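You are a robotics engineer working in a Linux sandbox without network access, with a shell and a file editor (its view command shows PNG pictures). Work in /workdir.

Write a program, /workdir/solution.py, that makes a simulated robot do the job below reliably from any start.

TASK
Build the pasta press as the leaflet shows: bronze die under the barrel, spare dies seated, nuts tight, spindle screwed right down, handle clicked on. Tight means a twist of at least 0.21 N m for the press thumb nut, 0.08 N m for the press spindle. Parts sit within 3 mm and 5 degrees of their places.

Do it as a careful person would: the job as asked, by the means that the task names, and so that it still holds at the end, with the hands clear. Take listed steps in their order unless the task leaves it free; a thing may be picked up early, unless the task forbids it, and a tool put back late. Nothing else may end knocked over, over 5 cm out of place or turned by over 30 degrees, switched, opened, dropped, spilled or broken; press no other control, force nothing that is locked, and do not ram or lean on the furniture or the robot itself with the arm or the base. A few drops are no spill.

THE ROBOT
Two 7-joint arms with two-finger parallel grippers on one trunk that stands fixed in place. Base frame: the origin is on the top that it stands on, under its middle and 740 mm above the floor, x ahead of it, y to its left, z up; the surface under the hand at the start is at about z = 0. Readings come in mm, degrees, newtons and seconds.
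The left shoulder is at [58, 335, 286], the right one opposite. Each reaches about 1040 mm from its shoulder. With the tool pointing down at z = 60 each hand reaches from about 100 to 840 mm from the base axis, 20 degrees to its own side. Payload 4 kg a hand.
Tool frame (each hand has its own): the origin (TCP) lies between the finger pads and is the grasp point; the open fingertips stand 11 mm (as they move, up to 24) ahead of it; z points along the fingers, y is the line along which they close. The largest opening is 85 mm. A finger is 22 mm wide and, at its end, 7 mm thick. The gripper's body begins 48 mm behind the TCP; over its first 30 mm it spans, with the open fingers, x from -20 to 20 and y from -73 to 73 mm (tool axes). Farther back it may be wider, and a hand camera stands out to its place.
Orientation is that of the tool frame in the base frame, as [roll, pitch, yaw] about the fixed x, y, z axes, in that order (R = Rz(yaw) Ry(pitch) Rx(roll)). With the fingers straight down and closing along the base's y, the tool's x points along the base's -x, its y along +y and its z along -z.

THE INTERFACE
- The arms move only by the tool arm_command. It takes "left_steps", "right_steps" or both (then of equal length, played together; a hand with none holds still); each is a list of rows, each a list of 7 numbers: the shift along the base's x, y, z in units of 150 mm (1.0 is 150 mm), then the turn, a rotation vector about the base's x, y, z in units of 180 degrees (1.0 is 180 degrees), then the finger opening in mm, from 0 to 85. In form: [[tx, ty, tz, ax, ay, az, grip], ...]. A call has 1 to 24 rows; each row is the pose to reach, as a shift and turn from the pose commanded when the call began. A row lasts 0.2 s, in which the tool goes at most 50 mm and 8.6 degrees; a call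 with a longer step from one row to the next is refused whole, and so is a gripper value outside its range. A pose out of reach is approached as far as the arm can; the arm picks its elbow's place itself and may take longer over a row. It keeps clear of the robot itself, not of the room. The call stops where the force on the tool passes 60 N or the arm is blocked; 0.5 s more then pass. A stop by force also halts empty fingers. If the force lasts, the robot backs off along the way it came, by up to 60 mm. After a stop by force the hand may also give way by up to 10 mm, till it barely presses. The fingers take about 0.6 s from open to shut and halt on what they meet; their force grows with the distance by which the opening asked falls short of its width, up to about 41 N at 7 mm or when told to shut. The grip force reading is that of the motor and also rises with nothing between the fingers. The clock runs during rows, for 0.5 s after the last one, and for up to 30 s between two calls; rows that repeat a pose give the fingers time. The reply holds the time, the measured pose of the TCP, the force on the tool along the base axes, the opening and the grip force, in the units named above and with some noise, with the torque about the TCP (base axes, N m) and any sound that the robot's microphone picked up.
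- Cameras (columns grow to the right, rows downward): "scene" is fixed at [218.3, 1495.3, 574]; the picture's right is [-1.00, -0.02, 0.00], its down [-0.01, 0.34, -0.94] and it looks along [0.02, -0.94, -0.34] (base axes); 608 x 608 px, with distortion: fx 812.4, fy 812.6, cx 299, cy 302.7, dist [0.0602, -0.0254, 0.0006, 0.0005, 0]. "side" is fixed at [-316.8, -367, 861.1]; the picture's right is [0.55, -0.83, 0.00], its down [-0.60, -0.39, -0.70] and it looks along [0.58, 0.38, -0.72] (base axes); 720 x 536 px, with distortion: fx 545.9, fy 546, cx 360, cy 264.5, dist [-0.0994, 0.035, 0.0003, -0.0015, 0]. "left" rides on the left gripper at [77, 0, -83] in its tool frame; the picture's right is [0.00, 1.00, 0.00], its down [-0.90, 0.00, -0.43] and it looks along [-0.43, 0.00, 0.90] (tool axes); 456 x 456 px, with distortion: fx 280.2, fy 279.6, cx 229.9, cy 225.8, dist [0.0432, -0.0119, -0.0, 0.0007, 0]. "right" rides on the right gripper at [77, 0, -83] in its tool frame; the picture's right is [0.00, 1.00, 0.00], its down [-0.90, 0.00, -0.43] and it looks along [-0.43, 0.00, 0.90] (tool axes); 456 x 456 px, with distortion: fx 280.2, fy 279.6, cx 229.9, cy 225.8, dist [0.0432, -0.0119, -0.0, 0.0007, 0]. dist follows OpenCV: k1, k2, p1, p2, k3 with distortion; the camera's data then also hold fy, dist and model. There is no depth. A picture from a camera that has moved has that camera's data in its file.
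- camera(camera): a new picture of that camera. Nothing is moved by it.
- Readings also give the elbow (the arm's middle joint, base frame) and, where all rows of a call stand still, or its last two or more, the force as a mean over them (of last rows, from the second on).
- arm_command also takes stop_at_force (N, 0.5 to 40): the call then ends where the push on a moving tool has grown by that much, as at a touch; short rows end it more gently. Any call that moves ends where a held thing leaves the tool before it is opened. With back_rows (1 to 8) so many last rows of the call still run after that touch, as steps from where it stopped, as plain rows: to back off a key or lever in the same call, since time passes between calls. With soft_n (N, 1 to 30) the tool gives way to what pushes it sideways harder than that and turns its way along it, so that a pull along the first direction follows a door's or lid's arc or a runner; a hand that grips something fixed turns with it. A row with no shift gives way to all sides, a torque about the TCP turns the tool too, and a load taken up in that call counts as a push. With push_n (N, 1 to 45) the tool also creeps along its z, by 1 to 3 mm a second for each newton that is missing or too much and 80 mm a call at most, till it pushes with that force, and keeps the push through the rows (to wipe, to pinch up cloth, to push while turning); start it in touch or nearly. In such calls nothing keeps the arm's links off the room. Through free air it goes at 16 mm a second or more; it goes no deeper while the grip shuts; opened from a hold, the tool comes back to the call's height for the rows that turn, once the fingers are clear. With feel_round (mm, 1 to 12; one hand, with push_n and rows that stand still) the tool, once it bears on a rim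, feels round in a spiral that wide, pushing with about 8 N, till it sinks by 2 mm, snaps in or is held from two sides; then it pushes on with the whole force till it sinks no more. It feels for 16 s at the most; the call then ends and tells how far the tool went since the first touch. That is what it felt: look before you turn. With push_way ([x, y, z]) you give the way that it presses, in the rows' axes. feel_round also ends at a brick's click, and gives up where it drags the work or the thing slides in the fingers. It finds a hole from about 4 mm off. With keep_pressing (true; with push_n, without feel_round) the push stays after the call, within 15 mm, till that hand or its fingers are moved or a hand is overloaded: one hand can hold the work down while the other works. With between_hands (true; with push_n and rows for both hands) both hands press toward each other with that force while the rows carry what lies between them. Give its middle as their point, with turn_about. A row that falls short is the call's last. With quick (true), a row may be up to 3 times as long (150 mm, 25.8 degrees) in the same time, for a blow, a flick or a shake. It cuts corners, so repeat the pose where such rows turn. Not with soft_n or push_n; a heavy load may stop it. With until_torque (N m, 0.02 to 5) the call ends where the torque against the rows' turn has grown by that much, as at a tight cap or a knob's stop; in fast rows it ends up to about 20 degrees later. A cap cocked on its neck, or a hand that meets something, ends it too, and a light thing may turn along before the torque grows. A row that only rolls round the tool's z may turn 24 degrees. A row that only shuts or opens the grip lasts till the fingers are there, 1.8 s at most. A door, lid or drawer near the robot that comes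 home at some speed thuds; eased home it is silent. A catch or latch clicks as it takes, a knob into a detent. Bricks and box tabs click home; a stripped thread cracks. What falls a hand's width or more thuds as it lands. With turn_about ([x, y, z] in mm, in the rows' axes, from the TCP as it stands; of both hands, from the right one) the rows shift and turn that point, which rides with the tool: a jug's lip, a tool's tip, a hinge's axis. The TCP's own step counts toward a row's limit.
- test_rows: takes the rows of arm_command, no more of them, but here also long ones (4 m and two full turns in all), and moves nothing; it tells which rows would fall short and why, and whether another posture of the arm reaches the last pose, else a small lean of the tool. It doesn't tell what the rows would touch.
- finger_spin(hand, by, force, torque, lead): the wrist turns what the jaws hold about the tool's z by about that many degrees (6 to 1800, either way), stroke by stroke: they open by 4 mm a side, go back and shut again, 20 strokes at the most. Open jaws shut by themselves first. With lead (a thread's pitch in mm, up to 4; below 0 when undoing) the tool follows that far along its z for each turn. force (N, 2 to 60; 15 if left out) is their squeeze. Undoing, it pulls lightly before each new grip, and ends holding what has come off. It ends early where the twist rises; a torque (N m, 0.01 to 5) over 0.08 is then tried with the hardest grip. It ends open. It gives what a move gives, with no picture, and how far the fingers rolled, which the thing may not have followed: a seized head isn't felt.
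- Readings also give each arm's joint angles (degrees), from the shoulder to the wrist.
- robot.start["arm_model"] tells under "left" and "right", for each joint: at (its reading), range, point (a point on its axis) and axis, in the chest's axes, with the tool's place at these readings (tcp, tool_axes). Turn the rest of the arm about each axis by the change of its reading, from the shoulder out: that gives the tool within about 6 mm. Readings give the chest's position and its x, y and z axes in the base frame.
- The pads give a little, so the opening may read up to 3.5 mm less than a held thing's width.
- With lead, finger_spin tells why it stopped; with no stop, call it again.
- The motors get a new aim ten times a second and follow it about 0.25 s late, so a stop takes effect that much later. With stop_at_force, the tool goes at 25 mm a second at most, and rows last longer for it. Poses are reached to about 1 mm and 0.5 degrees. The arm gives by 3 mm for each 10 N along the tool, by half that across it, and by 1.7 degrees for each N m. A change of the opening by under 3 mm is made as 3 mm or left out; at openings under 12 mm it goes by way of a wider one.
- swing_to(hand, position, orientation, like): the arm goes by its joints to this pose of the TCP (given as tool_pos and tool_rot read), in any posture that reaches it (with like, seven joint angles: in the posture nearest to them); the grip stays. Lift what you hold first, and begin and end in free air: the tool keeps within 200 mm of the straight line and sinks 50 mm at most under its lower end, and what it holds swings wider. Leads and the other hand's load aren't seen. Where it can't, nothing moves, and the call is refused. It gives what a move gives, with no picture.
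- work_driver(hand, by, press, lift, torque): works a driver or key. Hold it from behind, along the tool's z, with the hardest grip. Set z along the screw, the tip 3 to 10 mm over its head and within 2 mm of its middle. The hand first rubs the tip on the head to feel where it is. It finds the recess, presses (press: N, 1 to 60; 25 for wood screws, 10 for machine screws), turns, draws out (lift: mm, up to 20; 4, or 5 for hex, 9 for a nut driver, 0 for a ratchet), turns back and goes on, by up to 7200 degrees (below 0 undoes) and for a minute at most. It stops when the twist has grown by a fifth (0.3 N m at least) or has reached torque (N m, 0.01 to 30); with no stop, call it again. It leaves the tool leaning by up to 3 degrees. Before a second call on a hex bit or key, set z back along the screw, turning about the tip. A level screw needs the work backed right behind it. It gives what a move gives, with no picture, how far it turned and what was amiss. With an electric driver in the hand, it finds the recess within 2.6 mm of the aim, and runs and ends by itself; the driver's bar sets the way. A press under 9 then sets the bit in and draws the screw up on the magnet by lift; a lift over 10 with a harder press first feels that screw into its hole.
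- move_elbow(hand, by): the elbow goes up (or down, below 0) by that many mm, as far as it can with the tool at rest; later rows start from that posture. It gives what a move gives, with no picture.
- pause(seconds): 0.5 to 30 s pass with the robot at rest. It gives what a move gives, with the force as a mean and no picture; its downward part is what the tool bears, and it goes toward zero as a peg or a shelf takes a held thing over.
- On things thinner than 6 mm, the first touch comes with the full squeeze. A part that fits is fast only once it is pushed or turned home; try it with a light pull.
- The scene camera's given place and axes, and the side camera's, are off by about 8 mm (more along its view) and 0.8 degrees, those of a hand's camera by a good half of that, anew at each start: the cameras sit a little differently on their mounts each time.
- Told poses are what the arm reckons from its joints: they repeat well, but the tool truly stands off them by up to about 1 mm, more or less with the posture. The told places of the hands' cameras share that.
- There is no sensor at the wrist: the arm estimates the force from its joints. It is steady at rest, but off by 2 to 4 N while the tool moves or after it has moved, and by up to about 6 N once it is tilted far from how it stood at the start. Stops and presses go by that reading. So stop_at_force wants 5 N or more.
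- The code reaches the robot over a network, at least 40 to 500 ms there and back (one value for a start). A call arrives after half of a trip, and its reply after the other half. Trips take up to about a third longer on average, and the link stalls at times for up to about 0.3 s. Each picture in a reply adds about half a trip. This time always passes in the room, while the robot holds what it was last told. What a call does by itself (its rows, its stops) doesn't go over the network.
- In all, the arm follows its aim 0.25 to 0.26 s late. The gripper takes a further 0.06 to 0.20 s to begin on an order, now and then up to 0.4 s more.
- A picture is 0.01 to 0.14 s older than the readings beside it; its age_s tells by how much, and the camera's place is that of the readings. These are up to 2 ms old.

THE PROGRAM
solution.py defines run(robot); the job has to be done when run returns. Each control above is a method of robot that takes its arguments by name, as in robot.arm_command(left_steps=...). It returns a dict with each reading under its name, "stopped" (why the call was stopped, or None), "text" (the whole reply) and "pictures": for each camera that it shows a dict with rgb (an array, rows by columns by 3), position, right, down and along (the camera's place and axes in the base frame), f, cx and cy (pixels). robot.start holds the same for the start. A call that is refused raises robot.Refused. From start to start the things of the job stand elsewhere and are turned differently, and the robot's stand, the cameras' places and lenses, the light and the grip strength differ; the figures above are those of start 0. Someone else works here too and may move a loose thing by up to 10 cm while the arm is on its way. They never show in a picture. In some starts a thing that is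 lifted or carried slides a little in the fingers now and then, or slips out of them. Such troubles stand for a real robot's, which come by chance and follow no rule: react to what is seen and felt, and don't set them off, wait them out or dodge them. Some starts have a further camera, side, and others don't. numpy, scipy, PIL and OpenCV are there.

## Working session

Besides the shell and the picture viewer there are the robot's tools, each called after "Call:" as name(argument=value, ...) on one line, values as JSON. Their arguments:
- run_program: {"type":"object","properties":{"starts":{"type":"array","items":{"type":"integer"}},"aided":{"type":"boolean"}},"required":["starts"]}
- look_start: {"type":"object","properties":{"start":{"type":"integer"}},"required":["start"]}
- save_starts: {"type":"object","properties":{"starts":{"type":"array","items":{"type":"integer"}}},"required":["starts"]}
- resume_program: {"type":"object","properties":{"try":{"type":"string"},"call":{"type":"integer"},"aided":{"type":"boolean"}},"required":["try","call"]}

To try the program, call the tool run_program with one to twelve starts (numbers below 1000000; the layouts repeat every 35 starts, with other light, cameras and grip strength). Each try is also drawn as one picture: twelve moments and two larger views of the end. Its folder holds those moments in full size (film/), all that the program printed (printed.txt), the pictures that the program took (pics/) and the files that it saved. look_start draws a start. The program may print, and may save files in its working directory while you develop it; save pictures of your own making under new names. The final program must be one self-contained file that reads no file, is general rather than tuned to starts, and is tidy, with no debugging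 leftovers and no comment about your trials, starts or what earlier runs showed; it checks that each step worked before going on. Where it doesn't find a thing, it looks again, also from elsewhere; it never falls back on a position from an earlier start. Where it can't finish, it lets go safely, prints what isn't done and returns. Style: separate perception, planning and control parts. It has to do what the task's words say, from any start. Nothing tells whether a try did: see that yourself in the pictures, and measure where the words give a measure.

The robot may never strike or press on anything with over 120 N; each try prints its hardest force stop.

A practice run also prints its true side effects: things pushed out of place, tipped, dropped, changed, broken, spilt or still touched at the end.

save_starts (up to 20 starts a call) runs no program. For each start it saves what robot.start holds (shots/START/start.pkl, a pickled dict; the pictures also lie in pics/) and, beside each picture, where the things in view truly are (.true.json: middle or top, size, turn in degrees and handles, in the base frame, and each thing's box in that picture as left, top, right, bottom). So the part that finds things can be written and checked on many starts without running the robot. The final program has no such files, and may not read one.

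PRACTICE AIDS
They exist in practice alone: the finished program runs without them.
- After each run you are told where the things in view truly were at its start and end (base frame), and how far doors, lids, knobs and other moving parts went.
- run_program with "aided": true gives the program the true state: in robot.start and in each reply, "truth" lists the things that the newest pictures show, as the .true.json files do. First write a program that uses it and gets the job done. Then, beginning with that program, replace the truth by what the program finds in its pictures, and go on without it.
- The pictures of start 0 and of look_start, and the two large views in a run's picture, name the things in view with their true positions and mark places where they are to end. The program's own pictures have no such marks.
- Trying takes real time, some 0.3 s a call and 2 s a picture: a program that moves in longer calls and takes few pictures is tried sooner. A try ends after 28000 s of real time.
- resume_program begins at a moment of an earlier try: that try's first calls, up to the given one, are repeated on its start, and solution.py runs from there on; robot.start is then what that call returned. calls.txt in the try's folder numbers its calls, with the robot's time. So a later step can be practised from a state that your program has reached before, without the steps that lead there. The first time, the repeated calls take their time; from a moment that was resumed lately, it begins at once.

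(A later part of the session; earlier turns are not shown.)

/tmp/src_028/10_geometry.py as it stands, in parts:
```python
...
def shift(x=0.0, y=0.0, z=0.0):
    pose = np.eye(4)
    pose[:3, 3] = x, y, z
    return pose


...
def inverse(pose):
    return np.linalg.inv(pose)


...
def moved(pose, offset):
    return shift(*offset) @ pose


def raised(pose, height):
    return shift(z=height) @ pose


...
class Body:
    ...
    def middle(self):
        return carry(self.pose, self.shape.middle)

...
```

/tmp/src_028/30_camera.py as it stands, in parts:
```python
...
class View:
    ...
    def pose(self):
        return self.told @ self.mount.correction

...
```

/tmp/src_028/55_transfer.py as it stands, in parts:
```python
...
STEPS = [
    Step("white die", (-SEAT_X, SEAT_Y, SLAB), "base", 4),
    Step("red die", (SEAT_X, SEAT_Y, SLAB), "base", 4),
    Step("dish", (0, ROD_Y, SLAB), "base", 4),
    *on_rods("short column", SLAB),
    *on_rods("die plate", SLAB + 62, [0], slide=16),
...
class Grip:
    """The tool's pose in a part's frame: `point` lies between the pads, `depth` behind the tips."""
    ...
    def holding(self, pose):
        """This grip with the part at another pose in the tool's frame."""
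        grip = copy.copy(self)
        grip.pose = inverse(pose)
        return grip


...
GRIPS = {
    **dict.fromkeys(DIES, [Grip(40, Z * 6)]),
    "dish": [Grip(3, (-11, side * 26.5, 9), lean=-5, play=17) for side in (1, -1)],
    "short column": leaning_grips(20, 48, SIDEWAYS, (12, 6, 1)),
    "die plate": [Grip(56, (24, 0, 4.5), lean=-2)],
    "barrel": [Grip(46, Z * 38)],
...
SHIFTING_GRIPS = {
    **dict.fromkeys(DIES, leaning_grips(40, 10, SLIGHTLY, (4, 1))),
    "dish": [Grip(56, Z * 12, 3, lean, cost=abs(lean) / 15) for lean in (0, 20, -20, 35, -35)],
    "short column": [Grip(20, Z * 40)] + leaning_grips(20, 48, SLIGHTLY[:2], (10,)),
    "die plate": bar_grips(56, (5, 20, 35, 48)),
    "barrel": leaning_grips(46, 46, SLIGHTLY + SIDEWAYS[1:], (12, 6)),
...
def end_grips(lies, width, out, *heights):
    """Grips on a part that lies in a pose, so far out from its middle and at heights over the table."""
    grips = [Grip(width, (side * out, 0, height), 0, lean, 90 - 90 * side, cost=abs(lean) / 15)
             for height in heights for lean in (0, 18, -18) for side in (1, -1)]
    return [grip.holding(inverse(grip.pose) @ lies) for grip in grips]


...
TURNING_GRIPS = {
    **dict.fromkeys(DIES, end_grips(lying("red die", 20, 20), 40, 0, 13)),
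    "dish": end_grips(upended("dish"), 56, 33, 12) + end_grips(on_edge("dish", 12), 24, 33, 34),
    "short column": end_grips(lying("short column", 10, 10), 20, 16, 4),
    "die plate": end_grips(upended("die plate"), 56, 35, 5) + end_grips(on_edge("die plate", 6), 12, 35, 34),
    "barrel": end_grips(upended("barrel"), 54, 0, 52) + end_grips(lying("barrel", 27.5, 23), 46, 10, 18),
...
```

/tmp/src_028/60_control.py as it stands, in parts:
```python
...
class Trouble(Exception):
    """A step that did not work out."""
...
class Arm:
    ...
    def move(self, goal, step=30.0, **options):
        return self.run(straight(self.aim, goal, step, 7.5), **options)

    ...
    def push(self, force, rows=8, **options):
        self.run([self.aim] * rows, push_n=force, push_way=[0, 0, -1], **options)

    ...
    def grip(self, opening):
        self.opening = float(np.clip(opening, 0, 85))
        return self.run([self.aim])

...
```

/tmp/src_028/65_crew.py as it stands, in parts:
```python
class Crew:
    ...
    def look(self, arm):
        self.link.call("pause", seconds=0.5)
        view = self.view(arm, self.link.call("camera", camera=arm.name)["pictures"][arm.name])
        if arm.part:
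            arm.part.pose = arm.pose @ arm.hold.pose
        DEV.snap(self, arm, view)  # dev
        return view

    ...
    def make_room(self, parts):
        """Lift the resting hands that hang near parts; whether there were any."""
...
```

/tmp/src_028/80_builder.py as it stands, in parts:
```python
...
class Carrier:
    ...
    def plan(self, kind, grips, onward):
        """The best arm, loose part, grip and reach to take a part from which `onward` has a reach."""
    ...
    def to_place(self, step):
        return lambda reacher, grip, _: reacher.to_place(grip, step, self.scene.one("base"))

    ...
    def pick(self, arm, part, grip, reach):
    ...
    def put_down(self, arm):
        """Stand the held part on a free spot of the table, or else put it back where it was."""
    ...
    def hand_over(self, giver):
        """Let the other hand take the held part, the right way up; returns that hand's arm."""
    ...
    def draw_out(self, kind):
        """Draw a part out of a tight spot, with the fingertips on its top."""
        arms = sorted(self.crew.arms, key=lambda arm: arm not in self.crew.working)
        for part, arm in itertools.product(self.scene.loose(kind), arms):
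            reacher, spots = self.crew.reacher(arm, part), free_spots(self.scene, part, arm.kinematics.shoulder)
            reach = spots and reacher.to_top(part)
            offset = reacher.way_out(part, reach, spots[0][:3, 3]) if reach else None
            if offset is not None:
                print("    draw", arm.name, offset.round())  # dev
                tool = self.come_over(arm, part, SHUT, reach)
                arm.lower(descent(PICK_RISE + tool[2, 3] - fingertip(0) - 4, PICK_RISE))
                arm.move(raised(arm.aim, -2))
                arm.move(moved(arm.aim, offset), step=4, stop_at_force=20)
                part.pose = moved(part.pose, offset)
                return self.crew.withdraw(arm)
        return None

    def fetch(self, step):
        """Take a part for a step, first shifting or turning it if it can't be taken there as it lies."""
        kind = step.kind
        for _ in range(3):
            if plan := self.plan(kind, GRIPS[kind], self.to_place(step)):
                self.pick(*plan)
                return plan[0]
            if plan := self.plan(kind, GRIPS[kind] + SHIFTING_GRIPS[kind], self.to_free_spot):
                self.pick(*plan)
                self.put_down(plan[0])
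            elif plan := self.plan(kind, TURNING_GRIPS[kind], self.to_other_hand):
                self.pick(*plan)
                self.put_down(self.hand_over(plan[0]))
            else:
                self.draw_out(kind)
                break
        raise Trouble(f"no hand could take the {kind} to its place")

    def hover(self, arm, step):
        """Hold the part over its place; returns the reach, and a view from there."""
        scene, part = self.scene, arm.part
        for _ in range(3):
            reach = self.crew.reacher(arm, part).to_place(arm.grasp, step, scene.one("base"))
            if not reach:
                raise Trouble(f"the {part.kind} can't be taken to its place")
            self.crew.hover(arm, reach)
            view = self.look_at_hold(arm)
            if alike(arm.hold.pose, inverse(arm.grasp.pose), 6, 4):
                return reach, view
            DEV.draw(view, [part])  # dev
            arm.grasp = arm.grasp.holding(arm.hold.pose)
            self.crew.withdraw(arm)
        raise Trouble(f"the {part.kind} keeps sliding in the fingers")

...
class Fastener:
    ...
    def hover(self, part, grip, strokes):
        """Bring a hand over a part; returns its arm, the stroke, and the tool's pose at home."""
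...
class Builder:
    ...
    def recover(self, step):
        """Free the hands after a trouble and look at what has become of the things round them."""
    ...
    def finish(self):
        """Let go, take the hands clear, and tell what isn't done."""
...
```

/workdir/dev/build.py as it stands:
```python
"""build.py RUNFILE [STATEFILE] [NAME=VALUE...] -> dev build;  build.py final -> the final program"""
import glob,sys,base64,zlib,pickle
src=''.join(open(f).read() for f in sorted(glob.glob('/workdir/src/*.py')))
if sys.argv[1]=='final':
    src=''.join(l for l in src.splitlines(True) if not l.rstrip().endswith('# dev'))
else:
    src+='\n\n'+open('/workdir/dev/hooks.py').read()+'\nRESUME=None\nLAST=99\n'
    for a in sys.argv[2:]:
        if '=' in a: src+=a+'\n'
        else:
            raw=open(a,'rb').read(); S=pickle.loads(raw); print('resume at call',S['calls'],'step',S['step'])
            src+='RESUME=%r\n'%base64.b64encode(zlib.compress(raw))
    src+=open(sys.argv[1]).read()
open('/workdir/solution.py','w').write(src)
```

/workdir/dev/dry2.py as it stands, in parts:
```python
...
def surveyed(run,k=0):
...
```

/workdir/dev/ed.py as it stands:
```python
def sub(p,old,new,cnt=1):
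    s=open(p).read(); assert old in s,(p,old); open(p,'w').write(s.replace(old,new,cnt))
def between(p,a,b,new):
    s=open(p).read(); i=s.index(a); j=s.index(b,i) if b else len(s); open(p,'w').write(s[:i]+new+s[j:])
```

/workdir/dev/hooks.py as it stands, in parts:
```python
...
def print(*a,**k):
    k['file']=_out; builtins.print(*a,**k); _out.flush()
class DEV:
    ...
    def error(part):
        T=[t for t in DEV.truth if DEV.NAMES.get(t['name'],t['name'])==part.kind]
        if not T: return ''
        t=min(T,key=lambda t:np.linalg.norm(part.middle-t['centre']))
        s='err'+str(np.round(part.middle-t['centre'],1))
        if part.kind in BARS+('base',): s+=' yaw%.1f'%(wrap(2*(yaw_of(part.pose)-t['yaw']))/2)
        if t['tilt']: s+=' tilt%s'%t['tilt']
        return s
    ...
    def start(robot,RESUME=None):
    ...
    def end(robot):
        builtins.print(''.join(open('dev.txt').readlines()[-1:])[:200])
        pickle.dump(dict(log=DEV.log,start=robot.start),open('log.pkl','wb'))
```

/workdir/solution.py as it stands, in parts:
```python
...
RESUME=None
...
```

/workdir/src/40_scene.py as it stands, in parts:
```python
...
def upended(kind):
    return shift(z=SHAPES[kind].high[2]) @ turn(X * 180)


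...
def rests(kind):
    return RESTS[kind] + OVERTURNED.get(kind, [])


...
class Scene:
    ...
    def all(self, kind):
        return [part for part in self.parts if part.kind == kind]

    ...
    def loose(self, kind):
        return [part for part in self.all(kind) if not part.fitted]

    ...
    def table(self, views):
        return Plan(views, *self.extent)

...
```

```bash
cd /workdir && python3 - <<'E'
exec(open('dev/ed.py').read())
between('src/80_builder.py','    def fetch(self, step):','    def hover(self, arm, step):','''    def make_takeable(self, kind):
        """Shift, stand up or turn over a part that can't be taken to its place as it lies."""
        if plan := self.plan(kind, GRIPS[kind] + SHIFTING_GRIPS[kind], self.to_free_spot):
            self.pick(*plan)
            self.put_down(plan[0])
        elif plan := self.plan(kind, TURNING_GRIPS[kind], self.to_other_hand):
            self.pick(*plan)
            self.put_down(self.hand_over(plan[0]))
        else:
            self.draw_out(kind)
            raise Trouble(f"no hand could take the {kind} as it lay")

    def fetch(self, step):
        """Take the part for a step; returns the arm that holds it."""
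        for _ in range(4):
            if plan := self.plan(step.kind, GRIPS[step.kind], self.to_place(step)):
                self.pick(*plan)
                return plan[0]
            if not self.crew.make_room(self.scene.loose(step.kind) + self.scene.all("base")):
                self.make_takeable(step.kind)
        raise Trouble(f"no hand can take the {step.kind} to its place")

''')
E
cat dev/hooks.py | head -120; cat dev/run_a.py dev/run_drop.py dev/brief.sh; cat runs/026_start16/printed.txt | grep -v "^    " | tail -40 | cut -c1-150
```

```text
import pickle, time, traceback, os, base64, zlib
import builtins
_out=open('dev.txt','w')
def print(*a,**k):
    k['file']=_out; builtins.print(*a,**k); _out.flush()
class DEV:
    NAMES={'pasta press base':'base','catch dish':'dish','short press column':'short column','long press column':'long column','press barrel':'barrel','press piston':'piston','press bridge':'bridge','press thumb nut':'nut','press spindle':'spindle','press handle':'handle'}
    truth=[]; n=0; calls=0; log=[]; settles=[]; crew=None
    @staticmethod
    def snap(crew,arm,view):
        r=crew.link.readings; DEV.truth=r.get('truth') or []; DEV.n+=1
        if isinstance(DEV.truth,dict): DEV.truth=DEV.truth.get('things',[])
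        DEV.log.append(dict(n=DEV.n,call=DEV.calls,hand=arm.name,picture=r['pictures'][arm.name],truth=DEV.truth,hold=(arm.hold.pose,arm.hold.error,arm.hold.quality) if arm.hold else None,held=crew.scene.parts.index(arm.part) if arm.part else None,
            readings={k:v for k,v in r.items() if k not in('pictures','text','truth','arm_model')},parts=DEV.parts(crew.scene),mount=(arm.mount.correction,arm.mount.wood)))
    @staticmethod
    def parts(scene): return [(p.kind,p.pose,STEPS.index(p.step) if p.step else None,rests(p.kind).index(p.rest) if p.rest else None) for p in scene.parts]
    @staticmethod
    def error(part):
        T=[t for t in DEV.truth if DEV.NAMES.get(t['name'],t['name'])==part.kind]
        if not T: return ''
        t=min(T,key=lambda t:np.linalg.norm(part.middle-t['centre']))
        s='err'+str(np.round(part.middle-t['centre'],1))
        if part.kind in BARS+('base',): s+=' yaw%.1f'%(wrap(2*(yaw_of(part.pose)-t['yaw']))/2)
        if t['tilt']: s+=' tilt%s'%t['tilt']
        return s
    @staticmethod
    def draw(v,bodies,scale=2):
        im=cv2.resize(v.image.clip(0,255).astype(np.uint8),None,fx=scale,fy=scale,interpolation=cv2.INTER_CUBIC)
        bodies=list(bodies)+[p for p in DEV.crew.scene.all('base') if len(bodies)>1 and p not in bodies]
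        for b in bodies:
            c=Contour(b,v,[o for o in bodies if o is not b])
            for p in c.pixels if len(c) else []:
                q=((p+.5)*scale-.5).round().astype(int); im[q[1]:q[1]+2,q[0]:q[0]+2]=(255,0,255)
        cv2.imwrite('ov%03d.jpg'%DEV.n,im[...,::-1])
    @staticmethod
    def start(robot,RESUME=None):
        call=Link.call
        def counted(self,control,**a):
            try: r=call(self,control,**a)
            except Refusal as e:
                print('    REFUSED',control,e,{k:np.round(v,1).tolist() for k,v in a.items() if k in('like','position')},self.readings.get(a.get('hand','')+'_joint angles')); raise
            DEV.calls+=1
            if r.get('stopped') and ('stop_at_force' not in a or 'left the' in r['stopped']): print('    STOP',DEV.calls,control,r['stopped'][:120].replace('the commanded pose is now the measured one',''))
            for l in r['text'].split('\n'):
                if not l.startswith(('time_s','left_','right_','chest','stopped','truth')) and 'joints allow' not in l and not l.startswith(('fingers rolled','strokes')) and control!='camera' and l.strip(): print('    TEXT',l[:300])
            return r
        Link.call=counted
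        if RESUME:
            S=pickle.loads(zlib.decompress(base64.b64decode(RESUME)))
            now=dict(robot.start); robot.start={**S['start'],**{k:v for k,v in now.items() if k!='pictures'}}
            for p in robot.start['pictures'].values(): p['rgb']=np.full((456,456,3),100,np.uint8)
        b=Builder(robot); DEV.crew=b.crew
        if RESUME:
            DEV.calls,DEV.n=S['calls'],S['n']; b.scene.right_wall,b.scene.far_wall=S['walls']
            for k,pose,fitted,rest in S['parts']:
                p=Part(k,pose); p.step=None if fitted is None else STEPS[fitted]; p.rest=None if rest is None else rests(k)[rest]; b.scene.parts.append(p)
            for a in b.crew.arms: a.mount.correction,a.mount.wood,a.home,a.camera=S[a.name]
            b.crew.working={a for a in b.crew.arms if a.name in S['working']}
        return b,(S['step'] if RESUME else None)
    @staticmethod
    def save(b,step):
        st={k:v for k,v in b.crew.link.robot.start.items() if k not in('text','truth')}
        st['pictures']={h:{k:v for k,v in st['pictures'][h].items() if k!='rgb'} for h in('left','right')}
        S=dict(start=st,calls=DEV.calls,n=DEV.n,step=step,walls=(b.scene.right_wall,b.scene.far_wall),parts=DEV.parts(b.scene),working=[a.name for a in b.crew.working])
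        for a in b.crew.arms: S[a.name]=(a.mount.correction,a.mount.wood,a.home,a.camera)
        pickle.dump(S,open('state%02d.pkl'%step,'wb'))
    @staticmethod
    def end(robot):
        builtins.print(''.join(open('dev.txt').readlines()[-1:])[:200])
        pickle.dump(dict(log=DEV.log,start=robot.start),open('log.pkl','wb'))
def run(robot):
    b,first=DEV.start(robot,RESUME)
    try:
        try:
            if first is None: b.build()
            else:
                b.done=STEPS[:first]
                for i in range(first,min(LAST+1,len(STEPS))):
                    DEV.save(b,i); b.persist(STEPS[i]); b.done.append(STEPS[i])
        except Trouble as t: print('Stopped:',t)
        b.finish()
    except Exception: traceback.print_exc(file=_out); traceback.print_exc(file=__import__('sys').stdout)
    finally: DEV.end(robot)
def inject(b):
    rng=np.random.default_rng(int(abs(b.crew.link.robot.start['left_joint angles'][0]*100))+SEED+DEV.calls); hover=Carrier.hover; tried=set()
    def dropping(self,arm,step):
        if step not in tried:
            tried.add(step)
            reach=self.crew.reacher(arm,arm.part).to_place(arm.grasp,step,self.scene.one('base'))
            way=reach and next(self.crew.router(arm).routes(arm.joints,reach.posture),None)
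            if way and rng.random()<P:
                way=np.array([arm.joints]+way); tools=arm.kinematics.forward(way)[0]
                s=np.cumsum([0]+[distance(a,c)+1 for a,c in zip(tools,tools[1:])]); u=rng.random()*s[-1]; i=np.searchsorted(s,u)
                for j in way[1:i]: arm.swing(j)
                arm.swing(way[i-1]+(way[i]-way[i-1])*(u-s[i-1])/(s[i]-s[i-1]))
                print('  DROP',step.kind,(arm.pose@arm.hold.pose)[:3,3].round(),'share %.2f'%(u/s[-1]),'n',DEV.n)
                h,arm.hold=arm.hold,None; arm.grip(arm.grasp.width+12); arm.link.call('pause',seconds=1.0); arm.hold=h; arm.grip(0)
        return hover(self,arm,step)
    Carrier.hover=dropping
def run(robot):
    b,first=DEV.start(robot,RESUME); inject(b)
    try:
        try:
            if first is None: b.build()
            else:
                b.done=STEPS[:first]
                for i in range(first,min(LAST+1,len(STEPS))):
                    DEV.save(b,i); b.persist(STEPS[i]); b.done.append(STEPS[i])
        except Trouble as t: print('Stopped:',t)
        b.finish()
    except Exception: traceback.print_exc(file=_out); traceback.print_exc(file=__import__('sys').stdout)
    finally: DEV.end(robot)
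#!/bin/bash
# brief.sh RUN [regex] : the troubles of a run
grep -E "^STEP|DROP|^[a-z][a-z ]*: |Stopped|anew|found|meet|draw|STOP|Traceback|Error|heard: (thud|crack|pop)|survey|not put away${2:+|$2}" runs/$1/dev.txt | sed -E 's/np.float64//g; s/array//g; s/ +/ /g' | cut -c1-${W:-200} | awk '/^STEP/{s=$0; next} {if(s!=""){print s; s=""} print}'
Not done: nut, spindle, handle
```

```bash
cd /workdir && W=150 dev/brief.sh 026_start16 | tail -32; grep -n "STEP nut" runs/026_start16/dev.txt; ls runs/026_start16/state*.pkl | tail -3
```

```text
 anew [(1, 0, 0.53, 0.68, 239), (0, 0, 0.19, 0.32, 67), (2, 0, 0.09, 0.23, 18), (2, 0, 0.08, 0.21, 17)] ['err[-0.3 -0.5 -0.5] tilt180']
 draw left [34. 29. 0.]
nut: no hand could take the nut to its place
 found [('nut', ([ 74., -254., 8.]), 0.6, 'err[-0.3 -0.9 -0.5] tilt180')] lacks []
 REFUSED swing_to swing_to was refused: it found no way there; nothing moved {'position': [21.5, -228.6, 133.5], 'like': [98.1, 46.0, -25.0, 88.1, 60.
 REFUSED swing_to swing_to was refused: it found no way there; nothing moved {'position': [21.5, -228.6, 133.5], 'like': [98.1, 46.0, -25.0, 88.1, 60.
 REFUSED swing_to swing_to was refused: it found no way there; nothing moved {'position': [21.5, -228.6, 133.5], 'like': [98.1, 46.0, -25.0, 88.1, 60.
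 REFUSED swing_to swing_to was refused: it found no way there; nothing moved {'position': [21.5, -228.6, 133.5], 'like': [98.1, 46.0, -25.0, 88.1, 60.
 REFUSED swing_to swing_to was refused: it found no way there; nothing moved {'position': [21.5, -228.6, 133.5], 'like': [98.1, 46.0, -25.0, 88.1, 60.
 REFUSED swing_to swing_to was refused: it found no way there; nothing moved {'position': [21.5, -228.6, 133.5], 'like': [98.1, 46.0, -25.0, 88.1, 60.
 REFUSED swing_to swing_to was refused: it found no way there; nothing moved {'position': [21.5, -228.6, 133.5], 'like': [98.1, 46.0, -25.0, 88.1, 60.
 REFUSED swing_to swing_to was refused: it found no way there; nothing moved {'position': [21.5, -228.6, 133.5], 'like': [98.1, 46.0, -25.0, 88.1, 60.
 REFUSED swing_to swing_to was refused: it found no way there; nothing moved {'position': [37.5, -221.4, 138.1], 'like': [96.2, 44.4, -25.3, 90.7, 61.
 REFUSED swing_to swing_to was refused: it found no way there; nothing moved {'position': [21.5, -228.6, 133.5], 'like': [98.1, 46.0, -25.0, 88.1, 60.
 REFUSED swing_to swing_to was refused: it found no way there; nothing moved {'position': [21.5, -228.6, 133.5], 'like': [98.1, 46.0, -25.0, 88.1, 60.
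 REFUSED swing_to swing_to was refused: it found no way there; nothing moved {'position': [21.5, -228.6, 133.5], 'like': [98.1, 46.0, -25.0, 88.1, 60.
 REFUSED swing_to swing_to was refused: it found no way there; nothing moved {'position': [24.8, -222.7, 133.5], 'like': [97.0, 43.3, -25.0, 94.2, 64.
 REFUSED swing_to swing_to was refused: it found no way there; nothing moved {'position': [39.4, -211.9, 154.4], 'like': [95.9, 40.6, -24.8, 94.3, 61.
 REFUSED swing_to swing_to was refused: it found no way there; nothing moved {'position': [39.4, -211.9, 154.4], 'like': [95.9, 40.6, -24.8, 94.3, 61.
 REFUSED swing_to swing_to was refused: it found no way there; nothing moved {'position': [24.8, -222.7, 133.5], 'like': [97.0, 43.3, -25.0, 94.2, 64.
 REFUSED swing_to swing_to was refused: it found no way there; nothing moved {'position': [36.4, -216.0, 167.4], 'like': [95.9, 39.9, -25.3, 93.0, 60.
 REFUSED swing_to swing_to was refused: it found no way there; nothing moved {'position': [36.4, -216.0, 167.4], 'like': [95.9, 39.9, -25.3, 93.0, 60.
 REFUSED swing_to swing_to was refused: it found no way there; nothing moved {'position': [24.8, -222.7, 200.0], 'like': [96.9, 37.2, -25.0, 90.4, 57.
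 REFUSED swing_to swing_to was refused: it found no way there; nothing moved {'position': [32.9, -217.5, 191.9], 'like': [96.3, 37.7, -25.1, 91.3, 57.
 REFUSED swing_to swing_to was refused: it found no way there; nothing moved {'position': [36.9, -214.7, 187.9], 'like': [95.9, 37.9, -25.2, 91.7, 58.
 REFUSED swing_to swing_to was refused: it found no way there; nothing moved {'position': [24.8, -222.7, 200.0], 'like': [96.9, 37.2, -25.0, 90.4, 57.
 REFUSED swing_to swing_to was refused: it found no way there; nothing moved {'position': [32.9, -217.5, 191.9], 'like': [96.3, 37.7, -25.1, 91.3, 57.
 REFUSED swing_to swing_to was refused: it found no way there; nothing moved {'position': [36.9, -214.7, 187.9], 'like': [95.9, 37.9, -25.2, 91.7, 58.
 anew [(1, 0, 0.54, 0.7, 245), (0, 0, 0.19, 0.32, 57), (2, 0, 0.08, 0.22, 20), (2, 0, 0.08, 0.23, 15)] ['err[-0.3 -0.7 -0.5] tilt180']
 draw left [34. 29. 0.]
nut: no hand could take the nut to its place
Stopped: the nut could not be fitted
271:STEP nut 2055.8 call 978
288:STEP nut 2314.3 call 1077
runs/026_start16/state11.pkl
runs/026_start16/state12.pkl
runs/026_start16/state13.pkl
```

```bash
cd /workdir && cat dev/dry2.py
```

```text
# planning only, on the surveyed scenes of runs: can every step be planned and routed?
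exec(open('/workdir/dev/replay.py').read())
import io,contextlib
DEV.snap=DEV.draw=staticmethod(lambda *a:None); DEV.error=staticmethod(lambda p:'')
def surveyed(run,k=0):
    S=pickle.load(open(f'/workdir/runs/{run}/state{k:02d}.pkl','rb')); st=S['start']
    for p in st['pictures'].values(): p['rgb']=np.full((456,456,3),100,np.uint8)
    f=Fake.__new__(Fake); f.start=dict(st); f.r={**st,'text':'','stopped':None}; f.k={h:kin_of(st,h) for h in('left','right')}; f.log=[]
    b=Builder(f); sc=b.scene; sc.right_wall,sc.far_wall=S['walls']; DEV.crew=b.crew
    for kind,pose,fitted,rest in S['parts']:
        p=Part(kind,pose); p.step=None if fitted is None else STEPS[fitted]; p.rest=None if rest is None else rests(kind)[rest]; sc.parts.append(p)
    for a in b.crew.arms:
        a.camera=S[a.name][3]; f.set(a.name,S[a.name][2]); a.home=S[a.name][2]
    b.crew.link.readings.update(f.r); b.crew.working=set()
    for a in b.crew.arms: a.aim=a.pose
    return b
def dry(run,upto=99):
    b=surveyed(run); c=b.carrier; sc=b.scene
    out=[];t=time.time();stage=''
    for st in STEPS[:upto]:
        try:
            tag=''
            for rep in range(2):
                with contextlib.redirect_stdout(io.StringIO()):
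                    plan=c.plan(st.kind,GRIPS[st.kind],c.to_place(st)); direct=bool(plan)
                    if not plan and not rep: plan=c.plan(st.kind,GRIPS[st.kind]+SHIFTING_GRIPS[st.kind],c.to_free_spot)
                if not plan: raise Trouble('no plan'+tag)
                arm,part,grip,reach=plan
                arm.grip(grip.opening); stage='pick'; b.crew.hover(arm,reach); arm.grip(grip.width); arm.move(reach.top)
                h=arm.hold=Hold.__new__(Hold); h.part,h.pose=part,inverse(grip.pose)
                r2=(c.to_place(st) if direct else c.to_free_spot)(b.crew.reacher(arm,part),grip,part)
                stage='place'; b.crew.hover(arm,r2); arm.grip(grip.opening); arm.move(r2.top); arm.hold=None
                tag+=f"{arm.name[0]}{reach.merit:.0f}/{r2.merit:.0f}"+(f"c{grip.cost:.0f}" if grip.cost else '')
                if direct: break
                tag+='>>'; part.pose=r2.tool@inverse(grip.pose)
            if '>>' in tag or min(reach.merit,r2.merit)<8: out.append(f"{st.kind}:{tag}")
        except Trouble as e:
            out.append(f"**{st.kind}: {e} {stage}**"); part=([p for p in sc.all(st.kind) if not p.fitted]+[Part(st.kind,np.eye(4))])[0]
        part.pose=sc.one('base').pose@st.place; part.step=st
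        for a in b.crew.arms: a.hold=None
        if st.fastening:
            try:
                with contextlib.redirect_stdout(io.StringIO()):
                    arm,stroke,tool=b.fastener.hover(part,*((GRIPS[part.kind][0],STROKES) if st.fastening.pitch else (Grip(0,Z*30,play=0),(0,))))
                b.crew.withdraw(arm)
                if 0<stroke<120: out.append(f"[{arm.name[0]}{stroke}]")
            except Trouble as e: out.append(f"**fasten {e}**")
    print(run,'%.0fs'%(time.time()-t),' '.join(out),flush=True)
    return b
Arm.check_hold=lambda s:None; Crew.look=lambda s,a:None; Scene.follow_press=Scene.follow_fitted=lambda *a:True
def one(r): dry(r)
if __name__=='__main__':
    from multiprocessing import Pool
    with Pool(2) as P: P.map(one,sys.argv[1:],1)
```

```bash
cd /workdir && cat > /tmp/d.py <<'E'
exec(open('/workdir/dev/dry2.py').read().split("if __name__")[0])
b=surveyed('026_start16',13); c=b.carrier; sc=b.scene
p=sc.loose('nut')[0]; print(p.middle.round(), p.pose[2,2])
p.pose=shift(74,-254,0)@upended('nut'); p.rest=rests('nut')[1]
def eg(lies,width,out,heights,leans):
    grips=[Grip(width,(side*out,0,height+8*np.sin(np.radians(abs(lean)))*(abs(lean)>20)),0,lean,90-90*side,cost=abs(lean)/15) for height in heights for lean in leans for side in (1,-1)]
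    return [g.holding(inverse(g.pose)@lies) for g in grips]
for leans in ((0,18,-18),(32,-32),(45,-45)):
    t=time.time(); r=c.plan('nut',eg(upended('nut'),28,0,(2,5),leans),c.to_other_hand); print(leans,bool(r),round(time.time()-t,1))
print(b.crew.make_room([p]),[a.lift for a in b.crew.arms])
for leans in ((0,18,-18),(32,-32),(45,-45)):
    t=time.time(); r=c.plan('nut',eg(upended('nut'),28,0,(2,5),leans),c.to_other_hand); print(leans,bool(r),round(time.time()-t,1))
E
python3 /tmp/d.py
```

```text
[253. -84.   8.] 1.0
(0, 18, -18) False 1.0
  plan left 31.3 cost 2.1 [ 73.  41.   0.  99. -53.  36. -75.]
(32, -32) True 1.7
  plan left 30.4 cost 3.0 [ 65.  49.   0.  92. -61.  54. -50.]
(45, -45) True 5.8
False [0.0, 0.0]
(0, 18, -18) False 0.9
  plan left 31.3 cost 2.1 [ 73.  41.   0.  99. -53.  36. -75.]
(32, -32) True 1.7
  plan left 30.4 cost 3.0 [ 65.  49.   0.  92. -61.  54. -50.]
(45, -45) True 6.0
```

```bash
cd /workdir && python3 - <<'E'
exec(open('dev/ed.py').read())
between('src/55_transfer.py','def end_grips(','# Grips on an overturned','''def end_grips(lies, width, out, *heights):
    """Grips on a part that lies in a pose, so far out from its middle and at heights over the table."""
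    grips = [Grip(width, (side * out, 0, height + rise), 0, way * lean, 90 - 90 * side, cost=lean / 15)
             for height in heights for lean, rise in ((0, 0), (18, 0), (35, 4.5))
             for way in ((1, -1) if lean else (1,)) for side in (1, -1)]
    return [grip.holding(inverse(grip.pose) @ lies) for grip in grips]


''')
E
grep -n "draw " runs/026*/dev.txt | cut -c1-100 | head; grep -n -A12 "draw left" runs/026_start16/dev.txt | grep -v REFUSED | head -30 | cut -c1-200; ls runs/028_start61/
```

```text
runs/026_start16/dev.txt:16:    draw left [-42.  15.   0.]
runs/026_start16/dev.txt:324:    draw left [34. 29.  0.]
runs/026_start16/dev.txt:346:    draw left [34. 29.  0.]
runs/026_start16/dev.txt:380:    draw left [34. 29.  0.]
runs/026_start16/dev.txt:414:    draw left [34. 29.  0.]
runs/026_start16/dev.txt:448:    draw left [34. 29.  0.]
runs/026_start16/dev.txt:482:    draw left [34. 29.  0.]
runs/026_start16/dev.txt:528:    draw left [34. 29.  0.]
runs/026_start16/dev.txt:574:    draw left [34. 29.  0.]
runs/026_start16/dev.txt:608:    draw left [34. 29.  0.]
16:    draw left [-42.  15.   0.]
17-    confirm white die 0.63 0.98 [-0.   0.4  0. ] err[ 0.4 -0.1 -1.1] tilt90
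18-    early stop 35.1
19-white die: no hand could take the white die to its place
20-   recover left [411.7  50.2 131.8] 0.0 t 335.9 call 123
21-    q 0.66 1224    press [ 0.1 -0.3] 0.02 err[ 0.2 -0.6  0. ] yaw0.1
22-    found [('short column', array([ 433., -206.,   55.]), 0.25, 'err[ 4.4 22.7 24. ]')] lacks []
23-    anew [(1, 1, 0.48, 0.87, 185), (2, 0, 0.34, 0.53, 41), (2, 15, 0.16, 0.32, 38), (0, 14, 0.12, 0.32, 30)] ['err[ 0.1 -0.2  1.1]']
24-  plan left 37.3 cost 0.0 [ 36.  33.  -0. 102.  -5.  46.  29.]
25-    confirm white die 0.61 0.95 [-0.1  0.6  0. ] err[-0.3 -0.6 -1.1] tilt90
26-    hold 0.65 [-0.3  0.2 -0. ] bias [-1.2  0.   0.4] [-0.  -2.3  0. ] err[-0.5 -0.2 -1.1] tilt90
27-    held 0.72 of 0.65 [-0.7 -0.1  0.4] [0.  0.1 0. ] err[ 0.3 -1.2 -0.3] tilt1
28-    meet [ 460. -130.  250.] [  19.   51.   -2.  110. -108.   82.  -17.] [ 25.  17.   0.  79.   0.  83. -25.]
--
324:    draw left [34. 29.  0.]
325-    confirm nut 0.76 0.89 [-0.1  0.   0. ] err[-0.7 -0.7 -0.5] tilt180
326-    early stop 11.0
327-nut: no hand could take the nut to its place
328-   recover left [ 117.7 -202.8  107.1] 0.0 t 2471.0 call 1148
329-    q 0.64 1147    press [0.7 0.3] 0.12 err[1. 0. 0.] yaw0.1
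330-    confirm nut 0.0 0.0 [ 0.3 -0.1  0. ] err[35.  29.1 -0.5] tilt180
331-    fitted nut 0.0 0 [0. 0.] -0.0 err[   1.1 -143.9    8. ] None
332-    found [('nut', array([  76., -244.,    8.]), 0.6, 'err[ 0.1 -0.8 -0.5] tilt180')] lacks []
--
346:    draw left [34. 29.  0.]
347-    confirm nut 0.75 0.88 [ 0.1 -0.   0. ] err[-0.  -0.6 -0.5] tilt180
348-    early stop 11.0
349-nut: no hand could take the nut to its place
350-   recover left [ 116.8 -203.1  106.4] 0.0 t 2591.7 call 1192
351-    q 0.63 986    press [ 0.1 -0. ] 0.09 err[ 1.1 -0.   0. ] yaw0.2
calls.txt
dev.txt
film
film.png
log.pkl
pics
printed.txt
solution.py
state00.pkl
```

```bash
cd /workdir && python3 - <<'E'
exec(open('dev/ed.py').read())
sub('src/80_builder.py','''                arm.move(raised(arm.aim, -2))
                arm.move(moved(arm.aim, offset), step=4, stop_at_force=20)
''','''                goal = moved(arm.aim, offset)
                arm.push(10, rows=4)
                arm.move(moved(arm.aim, offset), step=3, push_n=10, push_way=[0, 0, -1])
''')
sub('src/80_builder.py','''                goal = moved(arm.aim, offset)
''','')
E
cat > dev/run_draw.py <<'E'
def run(robot):
    b,first=DEV.start(robot,RESUME)
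    try:
        for kind in ('nut','white die','short column','spindle','piston','bridge','handle'):
            try:
                print('DRAW',kind); old={p:p.middle for p in b.scene.loose(kind)}
                b.carrier.draw_out(kind); arm=list(b.crew.working)[0]
                v=b.crew.look(arm)
                for p in old: print('   ',(p.middle-old[p]).round(),DEV.error(p),round(p.pose[2,2],1))
            except Trouble as t: print('trouble',t); b.recover(STEPS[0])
        b.finish()
    except Exception: traceback.print_exc(file=_out); traceback.print_exc(file=__import__('sys').stdout)
    finally: DEV.end(robot)
E
python3 dev/build.py dev/run_draw.py runs/028_start61/state00.pkl
```

```text
resume at call 53 step 0
```

Call:
resume_program(try="028_start61", call=53, aided=true)

```text
start 61: the program ran to its end; ended at 330 s after 98 calls; force stops 0; side effects: none; picture: runs/029_start61/film.png
truly, at the start (base frame, mm): pasta press base middle [263.0, 48.0, 110.0], turned -87.0 degrees; catch dish middle [446.0, 350.0, 12.0], turned -106.0 degrees; white die middle [218.0, -182.0, 8.0], turned -63.0 degrees; red die middle [201.0, -252.0, 8.0], turned -171.0 degrees; short press column middle [445.0, -366.0, 31.0], turned -58.0 degrees; long press column middle [451.0, -139.0, 60.0], turned -91.0 degrees; short press column middle [374.0, 23.0, 31.0], turned 139.0 degrees; long press column middle [450.0, -194.0, 60.0], turned -91.0 degrees; die plate middle [245.0, 309.0, 6.0], turned 91.0 degrees; bronze die middle [95.0, -165.0, 8.0], turned -106.0 degrees; press barrel middle [302.0, 458.0, 32.0], turned -116.0 degrees; press piston middle [89.0, -61.0, 38.0], turned -156.0 degrees; press bridge middle [70.0,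 135.0, 11.0], turned -95.0 degrees; press thumb nut middle [386.0, -89.0, 8.0], turned 52.0 degrees; press thumb nut middle [221.0, -117.0, 8.0], turned -173.0 degrees; press spindle middle [351.0, -364.0, 12.0], turned -48.0 degrees
truly, at the end (base frame, mm): pasta press base middle [263.0, 48.0, 110.0], turned -87.0 degrees; catch dish middle [446.0, 350.0, 12.0], turned -106.0 degrees; white die middle [260.0, -166.0, 8.0], turned -63.0 degrees; red die middle [201.0, -252.0, 8.0], turned -171.0 degrees; short press column middle [445.0, -366.0, 31.0], turned -58.0 degrees; long press column middle [451.0, -139.0, 60.0], turned -91.0 degrees; short press column middle [363.0, 52.0, 10.0], turned -27.0 degrees; long press column middle [450.0, -194.0, 60.0], turned -91.0 degrees; die plate middle [245.0, 309.0, 6.0], turned 91.0 degrees; bronze die middle [95.0, -165.0, 8.0], turned -106.0 degrees; press barrel middle [302.0, 458.0, 32.0], turned -116.0 degrees; press piston middle [94.0, -54.0, 38.0], turned -147.0 degrees; press bridge middle [103.0, 163.0, 11.0], turned -95.0 degrees; press thumb nut middle [353.0, -117.0, 8.0], turned 51.0 degrees; press thumb nut middle [221.0, -117.0, 8.0], turned -173.0 degrees; press spindle middle [348.0, -372.0, 12.0], turned -49.0 degrees
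Not done: white die, red die, dish, short column, short column, die plate, bronze die, barrel, piston, long column, long column, bridge, nut, nut, spindle, handle
```

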